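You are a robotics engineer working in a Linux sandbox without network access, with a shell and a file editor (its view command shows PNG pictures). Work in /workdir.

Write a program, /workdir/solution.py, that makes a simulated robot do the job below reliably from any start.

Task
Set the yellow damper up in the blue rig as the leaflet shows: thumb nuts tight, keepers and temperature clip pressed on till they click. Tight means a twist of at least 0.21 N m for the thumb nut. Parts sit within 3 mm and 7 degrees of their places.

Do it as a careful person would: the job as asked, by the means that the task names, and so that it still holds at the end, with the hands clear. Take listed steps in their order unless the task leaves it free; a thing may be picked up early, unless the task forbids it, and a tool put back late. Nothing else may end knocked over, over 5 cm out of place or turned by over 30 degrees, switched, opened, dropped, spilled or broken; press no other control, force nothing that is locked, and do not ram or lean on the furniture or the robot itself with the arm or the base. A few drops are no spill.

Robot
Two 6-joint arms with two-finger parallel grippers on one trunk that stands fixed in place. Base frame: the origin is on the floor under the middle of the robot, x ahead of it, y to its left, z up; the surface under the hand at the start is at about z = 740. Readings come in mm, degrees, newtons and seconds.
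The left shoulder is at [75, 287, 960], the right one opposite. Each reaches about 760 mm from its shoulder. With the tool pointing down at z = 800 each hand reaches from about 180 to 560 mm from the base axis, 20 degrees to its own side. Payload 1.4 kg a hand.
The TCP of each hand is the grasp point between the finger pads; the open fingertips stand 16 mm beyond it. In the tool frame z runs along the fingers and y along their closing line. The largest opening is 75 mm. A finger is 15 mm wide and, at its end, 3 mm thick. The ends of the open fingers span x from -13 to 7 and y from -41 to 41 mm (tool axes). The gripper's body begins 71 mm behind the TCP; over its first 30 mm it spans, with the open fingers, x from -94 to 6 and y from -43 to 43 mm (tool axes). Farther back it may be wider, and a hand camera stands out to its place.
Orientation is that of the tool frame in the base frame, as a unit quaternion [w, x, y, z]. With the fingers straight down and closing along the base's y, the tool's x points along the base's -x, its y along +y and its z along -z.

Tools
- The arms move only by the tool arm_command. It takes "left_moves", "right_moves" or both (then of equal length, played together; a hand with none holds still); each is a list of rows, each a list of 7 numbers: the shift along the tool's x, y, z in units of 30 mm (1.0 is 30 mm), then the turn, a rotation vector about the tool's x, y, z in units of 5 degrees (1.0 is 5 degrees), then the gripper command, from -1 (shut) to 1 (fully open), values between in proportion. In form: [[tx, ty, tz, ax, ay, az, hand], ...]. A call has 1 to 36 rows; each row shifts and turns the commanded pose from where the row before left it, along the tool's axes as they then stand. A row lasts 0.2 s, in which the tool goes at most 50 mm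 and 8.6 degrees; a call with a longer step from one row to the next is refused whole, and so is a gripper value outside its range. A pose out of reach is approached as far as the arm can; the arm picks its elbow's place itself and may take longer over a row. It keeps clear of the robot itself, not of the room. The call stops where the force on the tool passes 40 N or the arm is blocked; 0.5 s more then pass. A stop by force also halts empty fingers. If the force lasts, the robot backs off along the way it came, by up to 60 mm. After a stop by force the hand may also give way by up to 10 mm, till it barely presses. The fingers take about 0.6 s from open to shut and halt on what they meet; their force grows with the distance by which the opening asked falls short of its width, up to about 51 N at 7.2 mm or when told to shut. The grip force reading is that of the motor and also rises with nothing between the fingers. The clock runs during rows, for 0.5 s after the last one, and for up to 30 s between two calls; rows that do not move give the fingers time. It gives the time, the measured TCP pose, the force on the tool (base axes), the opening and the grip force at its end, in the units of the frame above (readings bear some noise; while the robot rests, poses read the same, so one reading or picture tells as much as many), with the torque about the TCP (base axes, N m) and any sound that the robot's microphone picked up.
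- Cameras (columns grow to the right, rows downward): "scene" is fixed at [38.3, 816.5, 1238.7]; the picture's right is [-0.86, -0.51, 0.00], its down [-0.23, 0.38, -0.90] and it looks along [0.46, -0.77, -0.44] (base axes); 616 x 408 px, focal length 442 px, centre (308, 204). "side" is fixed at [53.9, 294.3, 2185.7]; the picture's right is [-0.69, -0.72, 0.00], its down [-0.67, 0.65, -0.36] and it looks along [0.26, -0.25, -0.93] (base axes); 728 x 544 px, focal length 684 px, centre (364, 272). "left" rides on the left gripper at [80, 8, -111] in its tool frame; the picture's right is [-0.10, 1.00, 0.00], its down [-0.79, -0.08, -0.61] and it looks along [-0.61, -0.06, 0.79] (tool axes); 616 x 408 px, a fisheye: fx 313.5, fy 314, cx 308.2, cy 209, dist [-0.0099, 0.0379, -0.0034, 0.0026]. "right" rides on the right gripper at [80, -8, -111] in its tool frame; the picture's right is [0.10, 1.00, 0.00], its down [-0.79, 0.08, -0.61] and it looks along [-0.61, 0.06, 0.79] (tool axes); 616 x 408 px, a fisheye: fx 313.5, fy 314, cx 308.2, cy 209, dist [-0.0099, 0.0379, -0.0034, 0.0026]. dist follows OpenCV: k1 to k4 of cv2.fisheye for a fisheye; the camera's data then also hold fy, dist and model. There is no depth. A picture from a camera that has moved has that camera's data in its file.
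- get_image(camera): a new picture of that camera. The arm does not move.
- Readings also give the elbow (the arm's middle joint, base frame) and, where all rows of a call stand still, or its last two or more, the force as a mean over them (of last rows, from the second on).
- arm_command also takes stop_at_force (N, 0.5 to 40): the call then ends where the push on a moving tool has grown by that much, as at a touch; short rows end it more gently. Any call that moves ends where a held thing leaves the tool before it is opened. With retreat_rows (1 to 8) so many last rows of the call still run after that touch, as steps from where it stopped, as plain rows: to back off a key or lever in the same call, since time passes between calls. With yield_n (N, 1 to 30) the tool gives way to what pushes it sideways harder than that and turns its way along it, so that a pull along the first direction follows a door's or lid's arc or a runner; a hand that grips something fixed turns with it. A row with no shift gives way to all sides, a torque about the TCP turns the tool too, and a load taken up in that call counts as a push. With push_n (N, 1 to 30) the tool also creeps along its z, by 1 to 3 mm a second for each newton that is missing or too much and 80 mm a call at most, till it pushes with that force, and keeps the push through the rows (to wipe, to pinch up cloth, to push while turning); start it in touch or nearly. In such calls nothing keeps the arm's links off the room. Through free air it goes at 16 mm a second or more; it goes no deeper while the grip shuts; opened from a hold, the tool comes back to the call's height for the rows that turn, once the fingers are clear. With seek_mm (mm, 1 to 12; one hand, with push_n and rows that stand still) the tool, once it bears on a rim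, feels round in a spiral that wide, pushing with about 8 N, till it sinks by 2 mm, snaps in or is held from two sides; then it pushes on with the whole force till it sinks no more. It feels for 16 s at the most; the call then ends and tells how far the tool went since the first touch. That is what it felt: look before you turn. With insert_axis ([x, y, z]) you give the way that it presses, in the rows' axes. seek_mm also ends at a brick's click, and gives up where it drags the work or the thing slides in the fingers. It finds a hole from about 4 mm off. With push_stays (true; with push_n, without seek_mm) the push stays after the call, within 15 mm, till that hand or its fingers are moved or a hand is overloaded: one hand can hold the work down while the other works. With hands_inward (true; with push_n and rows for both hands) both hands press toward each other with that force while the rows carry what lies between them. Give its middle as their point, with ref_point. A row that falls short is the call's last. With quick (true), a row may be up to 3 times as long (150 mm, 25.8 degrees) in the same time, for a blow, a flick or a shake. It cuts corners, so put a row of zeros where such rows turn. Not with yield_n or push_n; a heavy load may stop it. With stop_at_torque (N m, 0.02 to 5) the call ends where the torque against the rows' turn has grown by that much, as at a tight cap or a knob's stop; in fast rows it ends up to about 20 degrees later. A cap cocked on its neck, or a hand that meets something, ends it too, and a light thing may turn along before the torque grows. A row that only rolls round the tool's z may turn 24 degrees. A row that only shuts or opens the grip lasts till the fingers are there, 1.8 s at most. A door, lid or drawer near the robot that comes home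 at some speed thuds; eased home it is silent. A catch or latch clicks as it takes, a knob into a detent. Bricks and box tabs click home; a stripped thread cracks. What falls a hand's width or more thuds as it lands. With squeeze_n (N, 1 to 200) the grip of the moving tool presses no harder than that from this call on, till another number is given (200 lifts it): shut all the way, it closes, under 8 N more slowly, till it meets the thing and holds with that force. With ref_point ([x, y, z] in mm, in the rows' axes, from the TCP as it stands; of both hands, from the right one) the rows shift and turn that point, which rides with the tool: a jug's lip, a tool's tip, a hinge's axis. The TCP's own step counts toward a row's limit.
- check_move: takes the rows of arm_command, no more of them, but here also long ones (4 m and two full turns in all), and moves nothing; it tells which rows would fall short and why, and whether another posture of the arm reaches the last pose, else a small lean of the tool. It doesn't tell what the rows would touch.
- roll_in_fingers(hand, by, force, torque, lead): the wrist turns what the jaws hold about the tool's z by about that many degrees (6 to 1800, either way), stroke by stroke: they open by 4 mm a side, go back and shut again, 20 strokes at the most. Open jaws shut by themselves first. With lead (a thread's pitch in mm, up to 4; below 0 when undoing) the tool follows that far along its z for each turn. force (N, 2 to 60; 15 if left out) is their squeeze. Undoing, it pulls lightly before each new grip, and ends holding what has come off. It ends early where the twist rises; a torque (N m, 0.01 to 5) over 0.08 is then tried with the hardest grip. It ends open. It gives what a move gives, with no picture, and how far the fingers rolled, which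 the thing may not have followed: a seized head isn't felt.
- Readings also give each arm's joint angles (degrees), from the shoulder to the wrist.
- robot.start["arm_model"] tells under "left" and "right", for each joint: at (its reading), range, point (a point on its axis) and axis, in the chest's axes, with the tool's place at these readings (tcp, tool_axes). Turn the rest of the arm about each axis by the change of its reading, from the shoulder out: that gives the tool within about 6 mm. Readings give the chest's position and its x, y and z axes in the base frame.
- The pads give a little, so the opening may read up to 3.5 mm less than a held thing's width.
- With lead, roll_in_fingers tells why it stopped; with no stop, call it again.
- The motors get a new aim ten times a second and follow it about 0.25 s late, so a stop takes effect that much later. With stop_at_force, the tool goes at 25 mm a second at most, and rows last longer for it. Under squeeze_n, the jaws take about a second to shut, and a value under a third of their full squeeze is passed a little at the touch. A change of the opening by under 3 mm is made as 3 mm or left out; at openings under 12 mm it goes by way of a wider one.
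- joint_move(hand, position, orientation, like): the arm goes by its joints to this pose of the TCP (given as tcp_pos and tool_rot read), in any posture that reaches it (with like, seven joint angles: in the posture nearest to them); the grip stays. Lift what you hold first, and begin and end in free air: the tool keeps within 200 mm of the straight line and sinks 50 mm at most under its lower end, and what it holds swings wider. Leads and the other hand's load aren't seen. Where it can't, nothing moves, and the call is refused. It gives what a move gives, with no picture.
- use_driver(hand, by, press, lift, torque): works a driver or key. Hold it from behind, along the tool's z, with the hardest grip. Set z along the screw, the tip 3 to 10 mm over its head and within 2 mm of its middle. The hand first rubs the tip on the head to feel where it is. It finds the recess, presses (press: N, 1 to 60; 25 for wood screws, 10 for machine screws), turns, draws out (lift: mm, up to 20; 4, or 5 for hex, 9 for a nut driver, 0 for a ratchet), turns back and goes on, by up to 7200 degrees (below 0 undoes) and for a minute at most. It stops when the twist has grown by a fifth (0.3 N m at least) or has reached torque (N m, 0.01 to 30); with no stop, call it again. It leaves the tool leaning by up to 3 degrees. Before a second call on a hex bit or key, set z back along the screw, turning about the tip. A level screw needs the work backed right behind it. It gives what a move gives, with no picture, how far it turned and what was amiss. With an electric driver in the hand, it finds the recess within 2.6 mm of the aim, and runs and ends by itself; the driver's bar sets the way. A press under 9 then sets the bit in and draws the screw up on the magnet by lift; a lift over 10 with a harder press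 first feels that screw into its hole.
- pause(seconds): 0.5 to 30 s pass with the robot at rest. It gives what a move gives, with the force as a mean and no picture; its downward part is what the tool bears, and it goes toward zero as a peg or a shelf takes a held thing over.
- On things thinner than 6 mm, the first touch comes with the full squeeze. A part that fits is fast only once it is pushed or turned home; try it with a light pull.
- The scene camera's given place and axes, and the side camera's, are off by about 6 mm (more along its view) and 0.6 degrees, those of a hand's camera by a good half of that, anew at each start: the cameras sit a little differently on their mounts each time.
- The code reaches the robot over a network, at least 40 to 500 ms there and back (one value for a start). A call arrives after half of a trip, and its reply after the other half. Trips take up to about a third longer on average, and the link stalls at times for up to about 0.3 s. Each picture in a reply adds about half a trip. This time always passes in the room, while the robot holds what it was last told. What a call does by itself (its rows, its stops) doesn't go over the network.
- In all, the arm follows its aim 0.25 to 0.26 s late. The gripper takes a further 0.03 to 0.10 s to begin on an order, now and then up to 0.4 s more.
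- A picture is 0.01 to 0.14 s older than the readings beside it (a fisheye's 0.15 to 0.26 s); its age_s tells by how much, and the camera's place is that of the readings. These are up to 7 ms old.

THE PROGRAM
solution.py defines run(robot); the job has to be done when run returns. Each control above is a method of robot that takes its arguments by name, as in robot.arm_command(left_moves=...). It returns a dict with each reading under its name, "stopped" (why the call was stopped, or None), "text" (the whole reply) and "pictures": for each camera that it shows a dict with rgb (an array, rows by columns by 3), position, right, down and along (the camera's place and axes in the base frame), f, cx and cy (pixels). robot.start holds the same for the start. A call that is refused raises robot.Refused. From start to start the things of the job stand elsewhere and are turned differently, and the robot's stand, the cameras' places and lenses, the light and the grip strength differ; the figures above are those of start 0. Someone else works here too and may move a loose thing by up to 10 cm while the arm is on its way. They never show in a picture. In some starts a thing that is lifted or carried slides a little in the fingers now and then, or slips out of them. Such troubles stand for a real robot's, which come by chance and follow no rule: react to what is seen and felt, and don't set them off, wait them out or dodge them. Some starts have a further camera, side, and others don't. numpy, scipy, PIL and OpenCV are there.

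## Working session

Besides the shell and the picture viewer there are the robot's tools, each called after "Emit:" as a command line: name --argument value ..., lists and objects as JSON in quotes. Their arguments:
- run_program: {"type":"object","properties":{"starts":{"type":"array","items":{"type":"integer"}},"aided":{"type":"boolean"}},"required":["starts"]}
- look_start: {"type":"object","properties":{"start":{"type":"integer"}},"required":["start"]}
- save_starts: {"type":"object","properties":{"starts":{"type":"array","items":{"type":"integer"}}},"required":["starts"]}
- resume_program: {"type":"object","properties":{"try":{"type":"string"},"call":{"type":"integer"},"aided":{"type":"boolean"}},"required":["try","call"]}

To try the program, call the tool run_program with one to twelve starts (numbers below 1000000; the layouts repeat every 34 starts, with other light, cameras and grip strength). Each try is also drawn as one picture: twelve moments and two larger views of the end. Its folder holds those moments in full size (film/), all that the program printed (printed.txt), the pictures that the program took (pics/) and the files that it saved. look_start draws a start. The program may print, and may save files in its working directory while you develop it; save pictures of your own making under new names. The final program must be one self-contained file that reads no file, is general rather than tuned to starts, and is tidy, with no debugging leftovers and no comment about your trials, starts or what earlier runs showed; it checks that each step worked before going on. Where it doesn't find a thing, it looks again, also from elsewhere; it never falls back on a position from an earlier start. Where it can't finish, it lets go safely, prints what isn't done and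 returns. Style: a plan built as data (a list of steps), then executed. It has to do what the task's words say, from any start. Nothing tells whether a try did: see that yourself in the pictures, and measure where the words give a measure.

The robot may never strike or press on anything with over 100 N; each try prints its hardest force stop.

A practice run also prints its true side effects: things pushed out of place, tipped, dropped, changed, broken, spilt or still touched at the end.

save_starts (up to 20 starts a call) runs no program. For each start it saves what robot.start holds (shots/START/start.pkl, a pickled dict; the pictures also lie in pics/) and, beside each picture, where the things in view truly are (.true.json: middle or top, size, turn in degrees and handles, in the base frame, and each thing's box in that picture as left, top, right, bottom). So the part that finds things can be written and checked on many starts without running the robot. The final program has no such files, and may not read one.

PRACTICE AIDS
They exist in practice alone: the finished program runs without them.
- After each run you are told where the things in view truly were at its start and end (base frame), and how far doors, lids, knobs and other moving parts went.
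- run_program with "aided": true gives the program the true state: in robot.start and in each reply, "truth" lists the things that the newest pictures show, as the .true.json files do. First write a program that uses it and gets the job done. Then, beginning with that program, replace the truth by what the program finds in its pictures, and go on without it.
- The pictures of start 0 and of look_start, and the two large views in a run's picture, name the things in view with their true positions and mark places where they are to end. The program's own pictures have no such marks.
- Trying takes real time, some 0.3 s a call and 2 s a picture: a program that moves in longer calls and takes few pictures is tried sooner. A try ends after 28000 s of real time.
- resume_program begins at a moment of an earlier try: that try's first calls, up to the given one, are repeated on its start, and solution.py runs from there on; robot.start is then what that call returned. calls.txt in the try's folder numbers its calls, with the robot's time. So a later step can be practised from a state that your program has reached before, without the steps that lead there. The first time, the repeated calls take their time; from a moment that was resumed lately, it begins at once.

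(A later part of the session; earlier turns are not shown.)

```bash
cd /workdir; cat src/f_hand.py src/g_calibrate.py
```

```text
# ---------------------------------------------------------------- one hand

STIFFNESS = np.radians([80, 80, 80, 10, 10, 10])         # N m for a degree by which a joint trails its command
FRICTION = np.array([0.38, 0.5, 0.5, 0.7, 0.74, 0.64])   # how far each joint trails when it bears nothing
RUBBING = np.array([0, 0.08, 0.08, 0, 0, 0])             # and how much farther for each N m
PLAY = np.array([0.16, 0.07, 0.04, 0.07, 0.08, 0.07])    # how far each link trails its motor
JERK = np.array([[0.05, 0.2, 0.35, 0.12, 0.08, 0.08],    # how far each joint may miss a step onward
                 [0.08, 0.3, 0.45, 0.22, 0.12, 0.12]])   # and a step back
SUBSETS = np.array(list(itertools.product((0, 1), repeat=6)))[1:]
SHOULDER = np.eye(6)[1]
MOST_ROWS = 36
MOST_LEAD = 9.0  # a joint that trails its command by more for long counts as blocked


class Setback(Exception):
    """A move didn't come off; the step may be tried again."""


class Hand:
    """An arm with its gripper and camera. Poses are true ones, as far as they are calibrated;
    joint angles are as the motors read them."""

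    def __init__(self, robot, name):
        self.robot, self.name, self.side = robot, name, SIDES[name]
        self.base, self.offsets, self.sag = frame(), np.zeros(6), np.zeros(6)
        self.links, self.wood, self.heard = None, None, ""
        self.take_readings(robot.start)
        self.mount = inverse(forward(self.side, self.joints)) @ given_camera_pose(robot.start["pictures"][name])
        self.aim, self.aim_is_known, self.drag = self.joints, False, np.zeros(6)
        self.load, self.touching = np.zeros(6), False
        self.opening = FULL_OPENING

    def take_readings(self, reply):
        joints = np.delete(reply[self.name + "_joint angles"], 2)
        miss = reply[self.name + "_tcp_pos"] - forward(self.side, joints)[:3, 3]
        self.joints = joints + np.linalg.pinv(jacobian(self.side, joints, np.zeros(3))[:3]) @ miss
        self.links = np.clip(self.joints if self.links is None else self.links, self.joints - PLAY, self.joints + PLAY)
        self.force = np.array(reply[self.name + "_ft_force"], float)
        self.torque = np.array(reply[self.name + "_wrist_torque"], float)
        self.width = reply[self.name + "_grip_width"]
        self.heard += str(reply.get("heard", ""))

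    def pose_at(self, links):
        return self.base @ forward(self.side, links + self.offsets + self.sag * gravity_torques(self.side, links))

    def joints_for(self, poses):
        joints = backward(self.side, inverse(self.base) @ poses) - self.offsets
        return joints - self.sag * gravity_torques(self.side, joints)

    @property
    def pose(self):
        return self.pose_at(self.links)

    def friction(self, joints):
        return FRICTION + RUBBING * np.abs(gravity_torques(self.side, joints))

    def look(self):
        self.take_readings(self.robot.pause(seconds=0.5))
        view = View(self.robot.get_image(camera=self.name)["pictures"][self.name], self.pose @ self.mount)
        view.hand, view.links = self, self.links
        self.hide_fingers(view)
        return view

    def hide_fingers(self, view):
        view.free[4:-4, 4:-4] = 1
        for piece in finger_pieces(self.width):
            view.blank_out(apply(view.pose @ inverse(self.mount), piece), 2)

    def fix_aim(self, anew=False):
        """Gives an absolute command, so that the relative rows start from a known one."""
        if anew or not self.aim_is_known:
            pose = forward(self.side, self.aim)
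            x, y, z, w = Rotation.from_matrix(pose[:3, :3]).as_quat()
            with contextlib.suppress(self.robot.Refused):
                self.take_readings(self.robot.joint_move(
                    hand=self.name, position=pose[:3, 3].tolist(), orientation=[w, x, y, z],
                    like=np.insert(self.aim, 2, 0).tolist()))
                self.aim_is_known = True

    def lose_aim(self):
        self.aim, self.aim_is_known, self.drag = self.joints, False, np.zeros(6)

    def command(self, aims, hold=0, may_stop=False, **options):
        """Plays commanded joint angles, one set a row. Returns why it stopped early, or None."""
        poses, rows = forward(self.side, np.vstack([self.aim, *aims] + [aims[-1]] * hold)), []
        for start, end in zip(poses, poses[1:]):
            step = difference(inverse(start) @ end, frame())
            count = int(max(norm(step[:3]) / 48, norm(step[3:]) / 8.3)) + 1
            for done in range(count):
                shift = turn(step[3:], -done / count) @ step[:3]
                rows.append(np.r_[shift / count / 30, step[3:] / count / 5, 2 * self.opening / FULL_OPENING - 1].tolist())
        for first in range(0, len(rows), MOST_ROWS):
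            reply = self.robot.arm_command(**{self.name + "_moves": rows[first:first + MOST_ROWS]}, **options)
            self.take_readings(reply)
            if reply["stopped"]:
                self.lose_aim()
                if may_stop:
                    return reply["stopped"]
                raise Setback(reply["stopped"])
        self.aim = aims[-1]
        return None

    def follow(self, path, hold=0, touching=False, lead=0, **options):
        """Moves through joint angles, one set a row, leading each joint by its friction and load.
        touching: the hand may end up bearing on something. lead: what it takes to press on that."""
        if not self.touching:
            self.load = np.clip(self.aim - self.joints - self.drag * self.friction(self.joints), -6, 6)
        self.touching, aims = touching, []
        for previous, joints in zip([self.joints, *path], path):
            self.drag = np.clip(self.drag + 8 * (joints - previous), -1, 1)
            aims.append(np.clip(joints + self.load + lead + self.drag * self.friction(joints), LOWEST + 1, HIGHEST - 1))
        return self.command(aims, hold, **options)

    def swing(self, joints, hold=0):
        """Goes to joint angles, all joints in step."""
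        return self.follow(paced(self.side, [self.joints, joints]), hold)

    def slide(self, pose, stride=4.0, hold=0, **options):
        """Goes straight to a pose, stride mm a row."""
        start = self.pose
        step = difference(pose, start)
        count = int(max(norm(step[:3]), 2 * norm(step[3:])) / stride) + 1
        path = self.joints_for(np.array([nudged(start, step * done / count) for done in range(count + 1)]))
        return self.follow(path[1:] + self.joints - path[0], hold, **options)

    def wheel(self, tool, centre, first, last, stride=7.5, hold=1, **options):
        """Goes from one angle to another of a tool pose that turns about the upright through a centre."""
        angles = np.linspace(first, last, int(abs(last - first) / stride) + 2)[1:]
        path = self.joints_for(np.array([nudged(tool, np.r_[np.zeros(5), angle], centre) for angle in angles]))
        return self.follow(path, hold, **options)

    def set_grip(self, opening, hold=0, **options):
        self.opening = opening
        return self.command([self.aim], hold, **options)

    def finest_step(self, miss, slopes):
        """The change of the joints that is likeliest to undo a miss."""
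        chosen = slopes * SUBSETS[:, None]
        steps = np.linalg.solve(np.swapaxes(chosen, 1, 2) @ chosen + np.eye(6), (miss @ chosen)[..., None])[..., 0]
        jerks = np.where(steps * self.drag > 0, *JERK) * SUBSETS
        step = steps[np.argmin(norm(miss - steps @ slopes.T) ** 2 + jerks ** 2 @ (slopes ** 2).sum(0) / 2)]
        return np.where(np.abs(step) > 0.02, step, 0)

    def home_in(self, pose, point, tolerance, tries=10):
        """Creeps till a point of the tool is where it is at pose. tolerance: along and about the three axes."""
        weights, band, stuck = 1 / np.array(tolerance), 2 * (self.friction(self.joints) + PLAY), np.zeros(6)
        for _ in range(tries):
            miss = weights * difference(pose @ frame(point), self.pose @ frame(point))
            if np.abs(miss).max() < 1:
                return
            step = self.finest_step(miss, weights[:, None] * jacobian(self.side, self.joints, point))
            way, before = np.sign(step), self.links
            take_up = band * np.where(way * self.drag > 0, 0.06 * stuck, 0.4 * (1 + np.abs(self.drag)))
            self.drag = np.where(way, way, self.drag)
            self.command(np.linspace(self.aim, self.aim + step + way * take_up, 4)[1:], 2)
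            stuck = np.where(way, way * (self.links - before) < np.abs(step) / 4, stuck)

    def dip_line(self, point):
        """How a point of the tool moves for each mm that the shoulder lowers it, and the degrees that takes."""
        slope = self.base[:3, :3] @ jacobian(self.side, self.joints, point)[:3, 1]
        return slope / -slope[2], 1 / -slope[2]

    def dip(self, point, z):
        """Lowers a point of the tool toward the height z by the shoulder alone, since the elbow moves in
        jerks. It presses with a few newtons on what it meets. Returns the height reached."""
        def height():
            return apply(self.pose, point)[2]

        step = SHOULDER * self.dip_line(point)[1]
        self.follow(self.joints + np.linspace(0, height() - z, 5)[1:, None] * step, 2, touching=True)
        if height() > z + 2:
            self.command([self.aim + min(height() - z, 6) * step], 2)
        return height()

    def push(self, joints, force, point):
        """At these joint angles, presses down for a second with a point of the tool."""
        lead = force * leads_to_press(self.side, joints + self.offsets, point)
        lasting = lead * min(1, MOST_LEAD / np.abs(lead).max())
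        self.fix_aim()
        self.touching = True
        self.command(joints + np.array([lasting] * 3 + [lead] * 3 + [lasting, lead / force]), may_stop=True)

    def relax(self, hold=1):
        """Commands the joints to where they are, so that the hand neither bears nor presses."""
        self.fix_aim()
        self.load, self.drag, self.touching = np.zeros(6), np.zeros(6), True
        self.command(np.linspace(self.aim, self.joints, 3)[1:], hold)


def leads_to_press(side, joints, point):
    """By how much the command has to lead joint angles (..., 6) for each newton that a point presses down with."""
    poses, points, axes = skeleton(side, joints)
    tip = (poses[..., :3, :3] @ point[..., None])[..., 0] + poses[..., :3, 3]
    return -np.cross(axes, tip[..., None, :] - points)[..., 2] / 1000 / STIFFNESS


def paced(side, corners, stride=28.0, twist=5.0):
    """Joint angles along a line of corners, evenly spaced for the tool, slower at both ends."""
    path = np.vstack([np.linspace(start, end, 4, endpoint=False) for start, end in zip(corners, corners[1:])] + [corners[-1]])
    poses = forward(side, path)
    steps = np.array([difference(*pair) for pair in zip(poses[1:], poses)])
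    rows = np.r_[0, np.cumsum(np.maximum(norm(steps[:, :3]) / stride, norm(steps[:, 3:]) / twist) + 1e-9)]
    pace = np.r_[0.3, 0.7, np.ones(max(int(np.ceil(rows[-1])) - 1, 0)), 0.7, 0.3]
    return np.stack([np.interp(np.cumsum(pace) / pace.sum() * rows[-1], rows, joint) for joint in path.T], -1)


# ---------------------------------------------------------------- calibration on the rig

# Heading (outward from straight ahead), distance from the shoulder, height, yaw, pitch.
LOOKOUTS = [(30, 240, 940, -50, 15), (5, 240, 885, 10, -22), (-30, 410, 895, -20, -5),
            (-30, 430, 900, -80, -15), (-20, 590, 890, -20, 40), (20, 520, 900, -50, 25),
            (10, 500, 950, -10, 20), (25, 440, 960, 30, 10), (25, 430, 895, 60, -5),
            (10, 400, 890, 70, -25), (-35, 450, 920, 80, -5), (-40, 320, 890, 90, 40),
            (10, 290, 950, 50, 10)]
PARKING = (65, 280, 960, 0, 0)


def lookout(side, outward, distance, height, yaw, pitch):
    """The joint angles for a place to look from."""
    place = shoulder(side) * (1, 1, 0) + turn(Z, side * outward) @ X * distance + Z * height
    return backward(side, frame(place, pointing(side * (outward + yaw), pitch)))


def calibrate_mount(hand, views):
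    """Places the camera on the hand by where it shows the open fingers."""
    view = copy.copy(views[0])
    view.rgb = np.mean([other.rgb for other in views], 0).astype(np.uint8)
    view.pose, view.free = hand.mount, np.ones_like(view.free)
    fingers = finger_outlines()
    pixels = view.project(fingers.points)
    normals = (view.project(fingers.points + 0.1 * fingers.tangents) - pixels)[:, ::-1] * (1, -1)
    middles = view.project(np.sign(fingers.points) * (0, 39, 0) - 8 * Z)
    normals *= 2 * np.sign(dot(pixels - middles, normals)) / norm(normals)[:, None]
    shifts = np.mgrid[-30:31, -30:31].reshape(2, -1, 1).transpose(1, 2, 0)
    light = view.rgb.max(2).astype(np.float32)
    contrast = sample(light, pixels + normals + shifts) - sample(light, pixels - normals + shifts)
    best = shifts[np.tanh(contrast / 30).mean(1).argmax(), 0]
    view.pose = shifted(view.pose, -view.pose[:3, :2] @ (best * 140 / view.focal))
    fit = fit_edges([view], [(fingers, frame())], np.zeros(3), (4, 4, 4, 0, 0, 0), reaches=(8, 4, 2, 2))
    hand.mount = shifted(view.pose, -fit.step[:3])
    for other in views:
        other.pose = hand.pose_at(other.links) @ hand.mount
        hand.hide_fingers(other)


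def plate_outline(view):
    """The picture's blue and wood pixels, and rays to where the two meet."""
    tones = cv2.GaussianBlur(view.rgb, (0, 0), 1) @ TONES
    yellow = tones[..., 2] / (tones[..., 0] + 20)
    blue = cv2.morphologyEx((yellow < -0.35) * view.free, cv2.MORPH_OPEN, np.ones((5, 5)))
    wood = cv2.morphologyEx((yellow > 0.12) * view.free, cv2.MORPH_OPEN, np.ones((5, 5)))
    rim = (blue > cv2.erode(blue, None)) & (cv2.dilate(wood, np.ones((11, 11))) > 0)
    return blue, view.rays(np.argwhere(rim)[::5, ::-1])


def rough_rig_pose(views, blues):
    cell = 10.0
    grid = np.stack(np.meshgrid(np.arange(150, 900, cell), np.arange(-700, 700, cell), TABLE, indexing="ij"), -1)
    pixels = [view.project(grid[:, :, 0]) for view in views]
    seen = sum(sample(view.free, at).astype(float) for view, at in zip(views, pixels))
    share = sum(sample(blue, at).astype(float) for blue, at in zip(blues, pixels)) / (seen + 1)
    score = ndimage.uniform_filter(share, np.round(np.ptp(PLATE, axis=1) / cell).astype(int))
    x, y, _ = grid[np.unravel_index(score.argmax(), score.shape)][0]
    return flat(x - PLATE[0].mean(), y - PLATE[1].mean(), TABLE)


def calibrate(hands, views):
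    """Fits the arms' errors to views of the rig, and makes the rig's frame the world's.
    Returns how many views showed the rig clearly."""
    for hand in hands:
        calibrate_mount(hand, [view for view in views if view.hand is hand])
    blues, outlines = zip(*map(plate_outline, views))
    rough = rough_rig_pose(views, blues)
    mounts = [hand.mount for hand in hands]
    mean = np.array([[0, 0, 0, 0, 0, 0], [0, 0.04, 0.02, 0.5, 0.7, 0.6],
                     [0, 0, 0, 0, 0, 0], [0, 0, 0, 0, -0.8, 0]])
    spread = np.array([[2, 2, 2, 2, 2, 2], [0, 0.03, 0.06, 0.15, 0.25, 0],
                       [0.5, 0.3, 0.5, 0.4, 0.4, 0.4], [1.2, 1.2, 1.0, 0.15, 0.25, 0]])

    def adopt(unknowns):
        for hand, mount, scaled in zip(hands, mounts, unknowns[3:].reshape(-1, *mean.shape)):
            hand.offsets, hand.sag, mount_step, base_step = mean + spread * scaled
            hand.mount = nudged(mount, mount_step, np.zeros(3))
            zeroed = frame((460, 300 * hand.side, 850), pointing())  # where the readings are truest
            hand.base = frame(rotation=turn(base_step[3:], 1.0))
            error = hand.pose_at(backward(hand.side, zeroed))[:3, 3] - zeroed[:3, 3]
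            hand.base = shifted(hand.base, base_step[:3] - error)
            own = [view for view in views if view.hand is hand]
            for view, pose in zip(own, hand.pose_at(np.array([view.links for view in own]))):
                view.pose = pose @ hand.mount
        return rough @ flat(50 * unknowns[0], 50 * unknowns[1], 0, 5 * unknowns[2])

    def outline_misses(unknowns, scale):
        back = inverse(adopt(unknowns))
        points = apply(back, np.vstack([on_level(view.pose[:3, 3], rays @ view.pose[:3, :3].T, TABLE + 9)
                                        for view, rays in zip(views, outlines)]))[:, :2]
        miss = np.maximum(PLATE[:, 0] - points, points - PLATE[:, 1]).max(1) / scale
        return np.r_[0.5 * miss / np.sqrt(1 + miss ** 2), unknowns]

    def edge_misses(unknowns, sightings):
        rig = adopt(unknowns)
        misses = [weight @ difference(seen @ inverse(view.pose) @ rig @ pivot, found @ pivot)
                  for view, seen, found, pivot, weight in sightings]
        return np.concatenate([miss / (1 + miss @ miss / 25) ** 0.25 for miss in misses] + [unknowns])

    unknowns = np.zeros(3 + len(hands) * mean.size)
    for scale in (40, 12, 4):
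        unknowns = least_squares(outline_misses, unknowns, args=(scale,), max_nfev=12).x
    for reaches in ((6, 3, 2), (3, 2)):
        rig, sightings = adopt(unknowns), []
        for view in views:
            eye = view.pose[:3, 3]
            fit = fit_edges([view], [(RIG, rig)], eye, (4, 4, 4, 1, 1, 1), reaches=reaches)
            if fit.count > 60 and fit.support > 0.35:
                found = nudged(rig, fit.step, eye)
                floor = np.diag([0.4, 0.4, 0.4, 0.08, 0.08, 0.08]) ** 2
                covariance = np.linalg.inv(fit.information + 1e-4 * np.eye(6)) + floor
                sightings.append((view, view.pose, found, inverse(found) @ frame(eye),
                                  np.linalg.cholesky(np.linalg.inv(covariance)).T))
        unknowns = least_squares(edge_misses, unknowns, args=(sightings,), max_nfev=12).x
    note('calibrated', len(sightings), float(np.sum(edge_misses(unknowns, sightings) ** 2)), unknowns)
    back = inverse(adopt(unknowns))
    for hand in hands:
        hand.base = back @ hand.base
    for view in views:
        view.pose = back @ view.pose
    return len(sightings)
```

```bash
cd /workdir; cat src/h_find.py src/i_plan.py src/j_steps.py
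```

```text
# ---------------------------------------------------------------- finding things on the table

# Redness and yellowness of each colour, and their spreads, with the wood scaled to WOOD.
WOOD = np.array([200, 170, 135], np.float32)
COLOURS = {"wood": (0.18, 0.29, 0.07, 0.075), "grey": (-0.01, -0.07, 0.08, 0.10),
           "teal": (-0.40, -0.32, 0.13, 0.13), "red": (0.78, 0.52, 0.2, 0.2),
           "yellow": (0.18, 0.62, 0.10, 0.16), "purple": (0.17, -0.55, 0.12, 0.15),
           "green": (-0.55, 0.18, 0.22, 0.2), "blue": (-0.45, -0.95, 0.2, 0.22)}
TOP = np.array([[-285.0, 260.0], [-580.0, 580.0]])  # the part of the table where things can be
BEHIND_LEAFLET = Shape().box((0, 300), (-225, 225), (0, 30))
CELL = 2.0


def cells(area, z, cell=CELL):
    return np.stack(np.meshgrid(np.arange(*area[0], cell), np.arange(*area[1], cell), z, indexing="ij"), -1)[:, :, 0]


def wood_colour(views):
    points = cells(TOP - ((0, 120), (0, 0)), 0.0, 20).reshape(-1, 3)
    points = points[RIG.distance(points) > 20]
    near = [points[view.sees(points) & (norm(points - view.pose[:3, 3]) < 450)] for view in views]
    return np.median(np.vstack([sample(view.rgb, view.project(own)[None])[0]
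                                for view, own in zip(views, near) if len(own)]), 0).astype(np.float32)


def sort_colours(view):
    """For each pixel the index of its colour."""
    if view.labels is None:
        red, green, blue = cv2.split(cv2.GaussianBlur(view.rgb, (0, 0), 0.7) * (WOOD / view.hand.wood))
        light = (red + green + blue) / 3 + 4
        redness, yellowness = (red - green) / light, ((red + green) / 2 - blue) / light
        view.labels = np.argmin([((redness - r) / dr) ** 2 + ((yellowness - y) / dy) ** 2 + np.float32(2 * np.log(dr * dy))
                                 for r, y, dr, dy in COLOURS.values()], 0).astype(np.uint8)
    return view.labels


class ColourMap:
    """The share of each colour that the views show at the cells of one level over the table."""

    def __init__(self, views, area, z):
        self.points = cells(area, z)
        votes = np.zeros((len(COLOURS),) + self.points.shape[:2], np.float32)
        rows, columns = np.indices(votes.shape[1:])
        for view in views:
            pixels, toward = view.project(self.points), view.pose[:3, 3] - self.points
            weight = (300 ** 2 * toward[..., 2] / norm(toward) ** 3) ** 2 * sample(view.free, pixels, cv2.INTER_NEAREST)
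            weight *= np.where(sample(view.rgb, pixels).max(-1) > 245, 0.1, 1)  # glare has no colour
            votes[sample(sort_colours(view), pixels, cv2.INTER_NEAREST), rows, columns] += weight
        self.shares = dict(zip(COLOURS, votes / (votes.sum(0) + 1e-3)))
        self.open = np.ones(votes.shape[1:], np.float32)

    def blank(self, shape, pose, margin):
        """Rules out the cells on and about a body that is known."""
        near = norm(self.points[..., :2] - pose[:2, 3]) < shape.reach + margin
        local = apply(inverse(pose), self.points[near])
        gaps = np.min([shape.distance(local + (z - self.points[0, 0, 2]) * pose[2, :3]) for z in (2, 10, 18)], 0)
        self.open[near] *= gaps > margin

    def matches(self, kind, rest, count):
        """The likeliest poses of a kind, as (score, pose), the best first."""
        share = sum(self.shares[colour] for colour in kind.colours) * self.open
        corners = apply(rest, kind.shape.points)[:, :2]
        centred = shifted(rest, -np.r_[corners.min(0) + corners.max(0), 0] / 2)
        half = CELL * np.ceil(norm(np.ptp(corners, axis=0)) / 2 / CELL + 5)
        gaps = kind.shape.distance(apply(inverse(centred), cells([(-half, half + 1)] * 2, self.points[0, 0, 2])))
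        core, halo = gaps < 0, (gaps > 2) & (gaps < 9)
        template = (core / core.sum() - halo / halo.sum()).astype(np.float32)
        period = 360 / kind.symmetry if rest is UPRIGHT else 360
        yaws = np.linspace(0, period, int(period / min(15, 500 / half)), endpoint=False)
        scores = np.array([cv2.filter2D(share, -1, cv2.warpAffine(
            template, cv2.getRotationMatrix2D((half / CELL,) * 2, yaw, 1), template.shape),
            borderType=cv2.BORDER_CONSTANT) for yaw in yaws])
        found = []
        while len(found) < count and scores.max() > 0.25:
            index, row, column = np.unravel_index(scores.argmax(), scores.shape)
            found.append((scores.max(), flat(*self.points[row, column, :2], 0, yaws[index]) @ centred))
            alike = np.abs(wrap(yaws - yaws[index], period)) < 45
            scores[alike, max(row - 8, 0):row + 9, max(column - 8, 0):column + 9] = 0
        return found


def closest_views(views, thing, count=4):
    points = apply(thing.pose, thing.kind.shape.points[::4])
    merits = [view.sees(points).mean() / np.mean(norm(points - view.pose[:3, 3])) for view in views]
    return [views[index] for index in np.argsort(merits)[::-1][:count] if merits[index] > 0]


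def settle(views, thing, others=(), reaches=(8, 4, 2, 2), spread=6.0):
    """Fits a thing that lies on a level top to the views; returns the fit."""
    spin = 0 if thing.kind.symmetry == ROUND and tilt_of(thing.pose) % 180 < 1 else 60 * spread / thing.kind.shape.reach
    fit = fit_edges(views, [thing.body], thing.pose[:3, 3], (spread, spread, 0, 0, 0, spin), others, reaches)
    thing.pose = nudged(thing.pose, fit.step)
    return fit


def settle_any_way_round(views, thing, others):
    """Fits a thing in each of the turns in which its outline is about the same; returns the best support."""
    points = thing.kind.shape.points
    middle, best = apply(thing.pose, (points.min(0) + points.max(0)) / 2), (0.0, thing.pose)
    for yaw in thing.kind.lookalikes:
        turned = Thing(thing.kind, nudged(thing.pose, np.r_[0, 0, 0, 0, 0, yaw], middle))
        settle(views, turned, others, (12, 6))
        best = max(best, (settle(views, turned, others, spread=3).support, turned.pose), key=lambda pair: pair[0])
    support, thing.pose = best
    return support


def find_things(views, wanted, known, area=TOP):
    """Finds things of the wanted kinds (one entry for each thing) that lie on the table beside the known bodies."""
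    maps = {level: ColourMap(views, area, level) for level in {kind.level for kind in wanted}}
    found, missing = [], list(wanted)

    def rule_out(shape, pose):
        for colour_map in maps.values():
            colour_map.blank(BEHIND_LEAFLET if shape is LEAFLET.shape else shape, pose, 0 if shape is RIG else 3)

    others = list(known)
    for body in others:
        rule_out(*body)
    for least_support in (0.45, 0.38, 0.3):
        for kind in list(dict.fromkeys(missing)):
            candidates = []
            for rest in kind.rests:
                for score, pose in maps[kind.level].matches(kind, rest, missing.count(kind) + 4):
                    thing = Thing(kind, pose)
                    support = settle_any_way_round(closest_views(views, thing), thing, others)
                    if support > least_support and score > 0.35:
                        candidates.append((support * np.sqrt(score), thing))
            for _, thing in sorted(candidates, key=lambda candidate: -candidate[0]):
                if kind in missing and not any(thing.overlaps(other) for other in found):
                    found.append(thing), missing.remove(kind), others.append(thing.body)
                    rule_out(*thing.body)
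    return found


# ---------------------------------------------------------------- planning grasps and routes

FINGER_END = np.array([-1.0, 0.0, 9.5])  # the middle of the fingers' ends
GAP = 5.0                                # between an open finger and its part
FIELD = np.array([[-420, 420], [-760, 760]])
REGRASP_COST = 12.0


@functools.cache
def skin_of(shape, spacing):
    return shape.skin(spacing).astype(np.float32)


class Terrain:
    """How high things stand over each square millimetre of the table."""

    def __init__(self, bodies):
        self.heights = np.zeros(np.ptp(FIELD, axis=1), np.float32)
        for shape, pose in bodies:
            points = apply(pose, skin_of(shape, 2.5 if shape in (LEAFLET.shape, PEDESTAL) else 0.9))
            np.maximum.at(self.heights, self.index(points), points[:, 2])
        self.grown = {}

    def index(self, points):
        return tuple(np.clip(points[..., axis] - low + 0.5, 0, high - low - 1).astype(np.int32)
                     for axis, (low, high) in enumerate(FIELD))

    def within(self, radius):
        """The greatest height within a radius of each cell."""
        if radius not in self.grown:
            span = np.arange(-int(radius), int(radius) + 1)
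            disc = np.hypot(span, span[:, None]) <= radius if radius < 15 else np.ones((len(span),) * 2)
            self.grown[radius] = cv2.dilate(self.heights, disc.astype(np.uint8))
        return self.grown[radius]

    def headroom(self, points, radius):
        """How far sets of points (..., n, 3) are above everything within a radius."""
        return (points[..., 2] - self.within(radius)[self.index(points)]).min(-1)

    def free_spots(self, room, count):
        """Places spread over the near part of the table that have that much room about them."""
        spots = cells([(-240, 60), (-440, 441)], 0.0, 20).reshape(-1, 3)
        rooms = cv2.distanceTransform((self.heights < 1).astype(np.uint8), cv2.DIST_L2, 5)[self.index(spots)]
        merits, chosen = np.where(rooms > room, np.minimum(rooms, room + 30) - np.abs(spots[:, 1]) / 8, -np.inf), []
        while len(chosen) < count and np.isfinite(merits.max()):
            chosen.append(spots[merits.argmax()])
            merits[norm(spots - chosen[-1]) < 75] = -np.inf
        return chosen


def arm_room(hand, joints, terrain):
    """How far the wrist and forearm stay from everything on the table."""
    elbow, cuff, wrist = np.moveaxis(apply(hand.base, skeleton(hand.side, joints + hand.offsets)[1][..., 2:5, :]), -2, 0)
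    spine = np.stack([wrist, cuff, 0.7 * cuff + 0.3 * elbow, 0.4 * cuff + 0.6 * elbow], -2)
    return terrain.headroom(spine, 50) - 50


def finger_points(widths, gap=GAP):
    """Points (..., n, 3) that bound the fingers between shut on these widths and open."""
    half = np.asarray(widths)[..., None, None] / 2 * Y
    finger = np.concatenate([INNER_FACE + half, OUTER_FACE + half + gap * Y], -2)
    return np.concatenate([finger, finger * (1, -1, 1)], -2)


def carried(poses, points):
    return points @ np.swapaxes(poses[..., :3, :3], -1, -2) + poses[..., None, :3, 3]


class Grasps:
    def __init__(self, kind, poses, widths, costs):
        copies = np.array([flat(0, 0, 0, yaw) for yaw in np.arange(0, 360, 360 / kind.symmetry)])
        self.poses = copies[:, None] @ np.array(poses)  # of the tool in the part's frame: (copies, grasps, 4, 4)
        self.widths, self.costs = np.array(widths), np.array(costs)


@functools.cache
def grasps_of(kind):
    poses, widths, costs = [], [], []
    for (point, axis, width, cost), swing in itertools.product(kind.holds, np.arange(0, 360, 7.5)):
        along = turn(axis, swing) @ np.cross(axis, np.cross(axis, Y if abs(axis[2]) > 0.9 else Z))
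        along /= norm(along)
        pose = frame(point, np.c_[np.cross(axis, along), axis, along]) @ frame(-FINGER_END)
        if min(rest[2, :3] @ along for rest in kind.rests) < -0.35:
            hand = np.vstack([finger_points(width + 2 * GAP, 0), HOUSING])
            if kind.shape.distance(apply(pose, hand)).min() > 3:
                poses.append(pose), widths.append(width), costs.append(cost)
    return Grasps(kind, poses, widths, costs)


def grasp_costs(hand, grasps, pose, terrain, lift=15, push=0):
    """What each grasp costs on a part at a pose: infinite where the hand can't get there and lift it.
    push: the newtons with which the part has to be pressed down."""
    tools = pose @ grasps.poses
    costs = np.full(tools.shape[:2], np.inf)
    chosen = np.nonzero((tools[..., 2, 2] < -0.36) & (np.abs(tools[..., 2, 1]) < 0.45))
    tools = tools[chosen]
    joints = hand.joints_for(tools)
    room = np.minimum(slack(joints), slack(hand.joints_for(tools + (frame(lift * Z) - frame()))) + 2)
    room = np.minimum(room, trunk_gap(forward(hand.side, joints)) / 2 - 1)
    keep = room > 3
    keep[keep] = (terrain.headroom(carried(tools[keep], HOUSING), 11) > 3) & (arm_room(hand, joints[keep], terrain) > 5)
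    tools, joints, room, chosen = tools[keep], joints[keep], room[keep], tuple(index[keep] for index in chosen)
    fingers = carried(tools.astype(np.float32), finger_points(grasps.widths[chosen[1]]).astype(np.float32))
    pitch = np.degrees(np.arcsin(tools[:, 2, 0]))
    cost = 40 / (room - 1) + ((pitch + 12) / 25) ** 2 + (joints[:, 5] / 100) ** 2 + np.maximum(3 - joints[:, 2] / 20, 0) ** 2
    origins = np.linalg.inv(grasps.poses[chosen])[:, :3, 3]
    cost += 2 * (push * np.abs(leads_to_press(hand.side, joints + hand.offsets, origins)).max(-1) / MOST_LEAD) ** 3
    cost += 3 * (terrain.headroom(carried(tools, HOUSING), 18) < 8)
    for radius, penalty in ((0, np.inf), (1.5, 6), (3, 3), (5, 1.5), (8, 0.5)):
        cost += np.where(terrain.headroom(fingers, radius) > 1.2, 0, penalty)
    costs[chosen] = cost
    return costs


def strokes(costs):
    """For the costs (..., copies, grasps) on a nut: the cost and the degrees of the best clockwise stroke from each."""
    worst = np.maximum.accumulate([np.roll(costs, count, -2) for count in range(9)])[1:]
    totals = np.moveaxis(worst, 0, -1) + 24 / np.arange(1, 9)
    return totals.min(-1) - 3, (totals.argmin(-1) + 1) * 360 / ROUND


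@dataclass
class Transfer:
    hand: Hand
    grasp: np.ndarray   # the tool's pose in the part's frame
    width: float
    target: np.ndarray  # the part's pose when it is let go
    final: bool
    stroke: float       # how far the hand can turn it there
    cost: float


def resting_places(kind, terrain, spots):
    """Poses in which a part can be set down on the table, at these spots or at free ones."""
    skin = skin_of(kind.shape, 4.0)
    spots = [spot * (1, 1, 0) for spot in spots] + terrain.free_spots(min(kind.shape.reach, 25) + 10, 8)
    for spot, rest in itertools.product(spots, kind.rests):
        for yaw in np.arange(0, 360 / kind.symmetry if rest is UPRIGHT else 360, 15):
            pose = flat(*spot, yaw) @ rest
            points = apply(pose, skin)
            if terrain.within(8)[terrain.index(points)].max() < 1 and points[:, 0].min() > TOP[0, 0] + 15:
                yield pose


def goal_costs(hand, grasps, step, terrain):
    """What each grasp costs where the step ends, and how far it can turn the part there."""
    costs = grasp_costs(hand, grasps, shifted(step.goal, step.drop * Z), terrain,
                        step.entry - step.seat[2] - step.drop + 8, 30 * (step.finish == "click"))
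    return strokes(costs) if step.finish == "screw" else (costs, np.zeros_like(costs))


def plan_transfer(hands, thing, step, terrain, shunned=()):
    """The first move of the cheapest way to bring a thing to its goal, by way of the table if need be.
    shunned: (hand, tool pose) of grasps that have failed."""
    grasps = grasps_of(thing.kind)

    def costs_at(pose):
        return np.array([grasp_costs(hand, grasps, pose, terrain) for hand in hands])

    start = costs_at(thing.pose)
    for hand, tool in shunned:
        alike = np.einsum("sgij,ij->sg", (thing.pose @ grasps.poses)[..., :3, :3], tool[:3, :3]) > 2.9
        start[hands.index(hand)] += 4 * alike
    last_costs, stroke_angles = np.swapaxes([goal_costs(hand, grasps, step, terrain) for hand in hands], 0, 1)
    targets, ends, onward = [step.goal], [last_costs], np.zeros(1)
    if (start.min(1) + last_costs.min(1) + grasps.costs).min() > REGRASP_COST + 6 and not step.carries(thing):
        targets += resting_places(thing.kind, terrain, [thing.pose[:3, 3]])
        ends += map(costs_at, targets[1:])
        best = np.array([end.min(1) for end in ends])
        onward = np.r_[0, np.full(len(targets) - 1, np.inf)]
        for _ in range(3):
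            by_grasp = (best + onward[:, None, None]).min(0) + grasps.costs
            onward[1:] = REGRASP_COST + (best[1:] + by_grasp).min((1, 2), initial=np.inf)
    totals = np.array([end.min(1) for end in ends]) + onward[:, None, None] + start.min(1) + grasps.costs
    target, hand, grasp = np.unravel_index(totals.argmin(), totals.shape)
    if not np.isfinite(totals.min()):
        return None
    copies = [costs[hand, :, grasp].argmin() for costs in (start, ends[target])]
    first, last = grasps.poses[copies, grasp]
    return Transfer(hands[hand], first, grasps.widths[grasp], targets[target] @ last @ inverse(first), target == 0,
                    stroke_angles[hand, copies[1], grasp], totals.min())


def route(hand, end, points, terrain):
    """Joint angles that take the hand from where it is to a pose, lifting points (tool frame) over everything."""
    blend = np.r_[np.zeros(4), np.linspace(0, 1, 25), np.ones(4)]
    start, goal = hand.joints_for(hand.pose), hand.joints_for(end)
    poses = hand.pose_at(start + blend[:, None] * (goal - start))
    ramps = np.clip(np.minimum(np.arange(len(blend)), np.arange(len(blend))[::-1]) / 4, 0, 1)
    for _ in range(3):
        poses[:, 0, 3] += ramps * np.maximum(14 - trunk_gap(forward(hand.side, hand.joints_for(poses))), 0)
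    rooms = np.minimum(terrain.headroom(carried(poses, points), 22), arm_room(hand, hand.joints_for(poses), terrain))
    lifts = np.maximum(18 - rooms, 0)
    poses[:, 2, 3] += ramps * np.max(lifts - 400 * np.abs(blend - blend[:, None]), 1)
    path = np.clip(hand.joints_for(poses), LOWEST + (3, 3, 10, 3, 3, 3), HIGHEST - 3)
    return paced(hand.side, [hand.joints, *path[1:-1], goal])


def viewpoints(hand, point, terrain, distance=170.0):
    """Tool poses from which the hand's camera has a point in the clear part of its picture."""
    sight = hand.mount[:3, :3] @ turn(X, 17) @ Z
    tools = np.array([frame(point, pointing(heading(hand.side, apply(inverse(hand.base), point)) + yaw, pitch))
                      for yaw in range(-105, 106, 15) for pitch in range(-30, 51, 10)])
    tools = tools @ frame(-hand.mount[:3, 3] - distance * sight)
    joints = hand.joints_for(tools)
    clear = terrain.headroom(carried(tools, np.vstack([finger_points(FULL_OPENING, 0), HOUSING])), 22) > 12
    clear &= arm_room(hand, joints, terrain) > 15
    eyes = (tools @ hand.mount)[:, :3, 3]
    lines = point + np.linspace(0.25, 1, 40)[:, None] * (eyes[:, None] - point)
    return tools[clear & (terrain.headroom(lines, 3) > 0) & (slack(joints) > 5) & (trunk_gap(forward(hand.side, joints)) > 12)]


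# ---------------------------------------------------------------- the plan

@dataclass(frozen=True, eq=False)
class Step:
    label: str
    kind: Kind
    seat: tuple        # where the part's origin ends on the rig
    entry: float       # the origin's height at which the part meets its pins
    bases: tuple = ()  # the parts that carry it, if the rig itself doesn't
    drop: float = 0.0  # how far over its seat it may be let go
    finish: str = "rest"

    @property
    def goal(self):
        return flat(*self.seat)

    def carries(self, thing):
        """Whether a thing is on this step's pins, at whatever height."""
        return (norm(thing.pose[:2, 3] - self.seat[:2]) < 4 and tilt_of(thing.pose) < 12
                and self.seat[2] - 4 < thing.pose[2, 3] < self.entry + 1)


PINS = ((LOAD_CELL, (0, 147)), (CROSSHEAD, (0, -103)))
STUDS = (("left", (-66, 92)), ("right", (-66, -108)))
STEPS = [
    Step("load cell on its pad", LOAD_CELL, (0, 147, 20), 42),
    Step("crosshead on the carriage", CROSSHEAD, (0, -103, 20), 42),
    *(Step(f"spacer on the {base.name} pin", SPACER, (*pin, 40), 91, (base,), 2) for base, pin in PINS),
    Step("damper on both pins", DAMPER, (0, 22, 44), 83, (LOAD_CELL, CROSSHEAD)),
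    *(Step(f"bush in the eye on the {base.name} pin", BUSH, (*pin, 52.8), 91, (base,), 6) for base, pin in PINS),
    *(Step(f"washer on the {base.name} pin", WASHER, (*pin, 80), 91, (base,), 3) for base, pin in PINS),
    *(Step(f"thumb nut tight on the {base.name} pin", NUT, (*pin, 83), 91, (base,), 0, "screw") for base, pin in PINS),
    Step("sensor on its studs", SENSOR, (-66, -8, 30), 45.5),
    *(Step(f"keeper on the {name} stud", KEEPER, (*stud, 42), 50.5, (), 0, "click") for name, stud in STUDS),
    Step("temperature clip on the green band", CLIP, (0, 87, 54), 72, (DAMPER,), 0, "click"),
    Step("saddle on its posts", SADDLE, (0, 27, 80), 101.5),
    Step("first weight on the saddle", WEIGHT, (0, 27, 92), 125, (SADDLE,)),
    Step("second weight on the saddle", WEIGHT, (0, 27, 106), 125, (SADDLE,)),
]
TO_FIND = [LEAFLET, DAMPER, STAND, SENSOR, SADDLE, LOAD_CELL, CROSSHEAD, WEIGHT, WEIGHT, CLIP,
           NUT, NUT, SPACER, SPACER, BUSH, BUSH, KEEPER, KEEPER, WASHER, WASHER]
```

```bash
cd /workdir; cat src/k_bench.py src/m_run.py; cat dev.py
```

```text
# ---------------------------------------------------------------- the bench: what is where, and how to get there

def note(*words):
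    pass


def surest_fit(views, thing, about, spreads, others=()):
    """Fits a thing to views with the first of the spreads, or with a later, wider one if that is clearly better."""
    best = None
    for spread, reaches in zip(spreads, ((6, 3, 2), (14, 8, 4, 2, 2))):
        fit = fit_edges(views, [thing.body], about, spread, others, reaches)
        if best is None or fit.support > best.support + 0.08:
            best = fit
    return best


class Bench:
    def __init__(self, robot):
        self.hands = [Hand(robot, name) for name in SIDES]
        self.loose, self.placed = [], []
        self.working = None
        self.chance = np.random.default_rng(0)

    def bodies(self, *without):
        return [(RIG, frame())] + [thing.body for thing in self.loose + self.placed if thing not in without]

    def terrain(self, *without):
        return Terrain(self.bodies(*without) + [(PEDESTAL, self.hands[0].base)])

    def survey(self):
        """Looks all over the table, calibrates the arms on the rig, and finds the parts."""
        views = []
        for hand in self.hands:
            hand.fix_aim()
            hand.swing(lookout(hand.side, *PARKING))
        for hand in self.hands:
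            for place in LOOKOUTS:
                hand.swing(lookout(hand.side, *place), 1)
                views.append(hand.look())
            hand.swing(lookout(hand.side, *PARKING))
        calibrate(self.hands, views)
        for hand in self.hands:
            hand.wood = wood_colour([view for view in views if view.hand is hand])
        self.take_stock(views, TOP)
        return views

    def take_stock(self, views, area):
        """Brings up to date what lies in an area that the views show."""
        for thing in list(self.loose):
            inside = np.all((area[:, 0] < thing.pose[:2, 3]) & (thing.pose[:2, 3] < area[:, 1]))
            if inside and thing.kind is not LEAFLET:
                seen = Thing(thing.kind, thing.pose)
                fit = settle(closest_views(views, seen), seen, self.bodies(thing), (4, 2, 2), 1.5)
                if fit.count > 20 and fit.support < 0.3:
                    self.loose.remove(thing)
        self.loose += find_things(views, [kind for kind in self.missing() if kind is not WASHER], self.bodies(), area)
        for stand, y in itertools.product([thing for thing in self.loose if thing.kind is STAND], (-30, 30)):
            washer = Thing(WASHER, stand.pose @ flat(0, y, 19))
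            if WASHER in self.missing() and all(thing.apart(washer.pose) > 10 for thing in self.loose if thing.kind is WASHER):
                fit = settle(closest_views(views, washer), washer, self.bodies(stand), (4, 2, 2), 1)
                note("washer", fit.support, fit.count, fit.step)
                self.loose += [washer] * (fit.support > 0.3)
        self.loose += find_things(views, [kind for kind in self.missing() if kind is WASHER], self.bodies(), area)
        note("missing", [kind.name for kind in self.missing()])

    def missing(self):
        kinds = list(TO_FIND)
        for thing in self.loose + self.placed:
            kinds.remove(thing.kind)
        return kinds

    def search(self, area):
        """Looks over an area from new places, and takes stock of it."""
        area, views = np.clip(area, TOP[:, :1], TOP[:, 1:]), []
        counts = np.maximum(np.ptp(area, axis=1) // 170, 2).astype(int)
        xs, ys = (np.linspace(*span, 2 * count + 1)[1::2] for span, count in zip(area, counts))
        for column, y in enumerate(ys):
            for x in xs[::(-1) ** column]:
                point = np.array([x, y, 10]) + (20, 20, 0) * self.chance.uniform(-1, 1, 3)
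                views += self.inspect(self.nearest_hand(point), point, distance=230)
        if views:
            self.take_stock(views, area)

    def nearest_hand(self, point):
        return min(self.hands, key=lambda hand: norm(apply(hand.base, shoulder(hand.side)) - point) - 40 * (hand is self.working))

    def travel(self, hand, pose, grip=None):
        """Goes over everything to a pose, with what the hand holds."""
        if self.working is not hand:
            self.park()
        self.working = hand
        points = [finger_points(hand.opening, 0), HOUSING]
        if grip:
            points.append(apply(grip.held, skin_of(grip.thing.kind.shape, 8.0)))
        hand.fix_aim(anew=True)
        path = route(hand, pose, np.vstack(points), self.terrain(grip and grip.thing))
        hand.follow(path, 1)
        if np.abs(hand.joints - path[-1]).max() > 8:
            hand.lose_aim()
            raise Setback("the arm didn't get where it was sent")

    def park(self):
        """Takes the working hand out of the way."""
        if self.working:
            self.travel(self.working, self.working.pose_at(lookout(self.working.side, *PARKING)))
            self.working = None

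    def inspect(self, hand, point, count=1, distance=170.0):
        """Views of a point from above, from different sides."""
        views, tools = [], viewpoints(hand, point, self.terrain(), distance)
        sights = (tools @ hand.mount)[:, :3, 3] - point
        sights /= norm(sights)[:, None]
        costs = 12 * (1 - sights[:, 2]) + norm(hand.joints_for(tools) - hand.joints) / 60 + self.chance.random(len(tools))
        for _ in range(count if len(tools) else 0):
            best = costs.argmin()
            self.travel(hand, tools[best])
            views.append(hand.look())
            costs += 60 * np.maximum(sights @ sights[best] - 0.85, 0)
        return views

    def sight_rig(self, view):
        """How the rig is seen to be shifted from where the arm's readings have it."""
        eye = view.pose[:3, 3]
        fit = fit_edges([view], [(RIG, frame())], eye, (0.8, 0.8, 0.8, 0.25, 0.25, 0.25), self.bodies()[1:], (5, 3, 2))
        note("rig", view, [(RIG, nudged(frame(), fit.step, eye))], fit)
        return nudged(frame(), fit.step, eye)


def run(robot):
    fitter, to_do = Fitter(robot), list(STEPS)
    try:
        fitter.survey()
        while to_do and fitter.carry_out(to_do[0]):
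            print("done:", to_do.pop(0).label)
    except (Setback, robot.Refused) as trouble:
        print("gave up:", trouble)
    fitter.stand_down((to_do or STEPS)[0])
    for step in to_do:
        print("NOT done:", step.label)
import sys;sys.path.insert(0,'/workdir')
import sol
from sol import *
import pickle,time,os,re
np.set_printoptions(suppress=True,precision=2,linewidth=200)
KINDS={k.name:k for k in vars(sol).values() if isinstance(k,Kind)}
TRUE={'load cell':'load cell','crosshead':'crosshead block','damper':'test damper','spacer':'eye spacer','bush':'eye bush','washer':'eye washer','weight':'load weight','sensor':'stroke sensor','saddle':'load saddle','thumb nut':'thumb nut','keeper':'sensor keeper'}
class Spy:
    def __init__(s,robot,n=0): s.r=robot;s.n=n;s.start=robot.start;s.Refused=robot.Refused;s.truth=None;s.t=robot.start.get('time_s',0);s.f=open('calls.log','a')
    def __getattr__(s,k):
        def call(**kw):
            r=getattr(s.r,k)(**kw);s.n+=1;s.truth=r.get('truth',s.truth);s.t=r.get('time_s',s.t)
            h='left' if 'left_moves' in kw or kw.get('hand')=='left' else 'right'
            if k!='get_image':
                t=r['text'];ex=[l for l in t.split('\n') if not re.match(r'(left|right)[_ ]|time_s|chest',l)]
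                s.f.write('%d %s %.1f %s %s F%s T%s w%s %s %s\n'%(s.n,k,s.t,h,r.get(h+'_tcp_pos'),r.get(h+'_ft_force'),r.get(h+'_wrist_torque'),r.get(h+'_grip_width'),{a:(len(b) if 'moves' in a else b) for a,b in kw.items() if a not in('position','orientation','like','hand')},' | '.join(ex)[:600]));s.f.flush()
            return r
        return call
class G: spy=None;k=0;last=None;f=None;views=[]
def say(*a):
    if G.f is None: G.f=open('log.txt','a')
    print('[%d %.0f]'%(G.spy.n,G.spy.t),*[('%.2f'%x if isinstance(x,float) else x) for x in a],file=G.f,flush=True)
def note(*a):
    if len(a)>1 and isinstance(a[1],View):
        v,bodies,fit=a[1:4]
        if G.last is None or G.last[0] is not v:
            G.k+=1;G.last=(v,cv2.resize(v.rgb[...,::-1].copy(),None,fx=2,fy=2,interpolation=cv2.INTER_CUBIC))
            os.makedirs('o',exist_ok=True)
        im=G.last[1];col=(255,0,255) if a[0]!='rig' else (0,255,0)
        for u in v.project(v.visible_edges(bodies)[0]): cv2.circle(im,tuple(((u+.5)*32-8).astype(int)),12,col,-1,cv2.LINE_AA,4)
        cv2.imwrite('o/%04d.jpg'%G.spy.n,im)
        names={id(k.shape):k.name for k in KINDS.values()}
        with open('views.pkl','ab') as f: pickle.dump(dict(n=G.spy.n,tag=a[0],png=cv2.imencode('.png',v.rgb)[1],free=cv2.imencode('.png',v.free)[1],pose=v.pose,focal=v.focal,centre=v.centre,lens=v.lens,tool=v.pose@inverse(v.hand.mount),hand=v.hand.name,wood=v.hand.wood,bodies=[(names.get(id(s),'rig'),p) for s,p in bodies],truth=G.spy.truth,support=fit.support),f)
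        say(a[0],'step',fit.step,'sup',fit.support,'n',fit.count,*a[4:])
    else: say(*a)
sol.note=note
def dump(b,name):
    hs=[{k:v for k,v in vars(h).items() if k!='robot'} for h in b.hands]
    pickle.dump((G.spy.n,hs,[[(t.kind.name,t.pose) for t in L] for L in (b.loose,b.placed)],b.working and b.working.name),open(name+'.pkl','wb'));say('checkpoint',name)
def restore(robot,path):
    n,hs,L,w=pickle.load(open(path,'rb'));G.spy=Spy(robot,n);b=Fitter.__new__(Fitter);b.hands=[]
    for d in hs:
        h=Hand.__new__(Hand);h.heard='';vars(h).update(d);h.robot=G.spy;b.hands.append(h)
    b.loose,b.placed=[[Thing(KINDS[k],p) for k,p in l] for l in L];b.working=next((h for h in b.hands if h.name==w),None)
    b.grip=b.doubtful=None;b.shunned=[];b.chance=np.random.default_rng(0)
    return b
def fresh(robot):
    G.spy=Spy(robot);return Fitter(G.spy)
def survey(b):
    views=b.survey();pickle.dump([dict(hand=v.hand.name,links=v.links,png=cv2.imencode('.png',v.rgb)[1]) for v in views]+[G.spy.start],open('sv.pkl','wb'));dump(b,'c0')
def go(b,first=None,last=18):
    first=len(b.placed) if first is None else first
    for i in range(first,last):
        t=time.process_time();ok=b.carry_out(STEPS[i]);say('STEP',i,'ok' if ok else 'FAILED','cpu',time.process_time()-t,tr(STEPS[i].kind))
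        if not ok: print('FAILED',i);break
        dump(b,'c%d'%(i+1))
    if last==18: b.stand_down(STEPS[i])
def tr(kind):
    return [(t['centre'],t['yaw'],t['tilt'],t['foot_top_z']) for t in G.spy.truth or [] if t['name']==TRUE.get(kind.name) or 'clip' in t['name'] and kind is CLIP]
_cmd=Hand.command
def _command(h,aims,hold=0,**o):
    a0,q0=h.aim.copy(),h.joints.copy();r=_cmd(h,aims,hold,**o)
    with open('moves.pkl','ab') as f: pickle.dump(dict(n=G.spy.n,hand=h.name,a0=a0,q0=q0,aims=np.array(aims),hold=hold,q1=h.joints.copy(),F=h.force,T=h.torque,w=h.width,touch=h.touching,stop=r,load=h.load.copy()),f)
    return r
Hand.command=_command
def peek(h,kind):
    os.makedirs('o',exist_ok=True);v=h.look();cv2.imwrite('o/%04d.jpg'%G.spy.n,cv2.resize(v.rgb[...,::-1].copy(),None,fx=2,fy=2,interpolation=cv2.INTER_CUBIC));return tr(kind)
```

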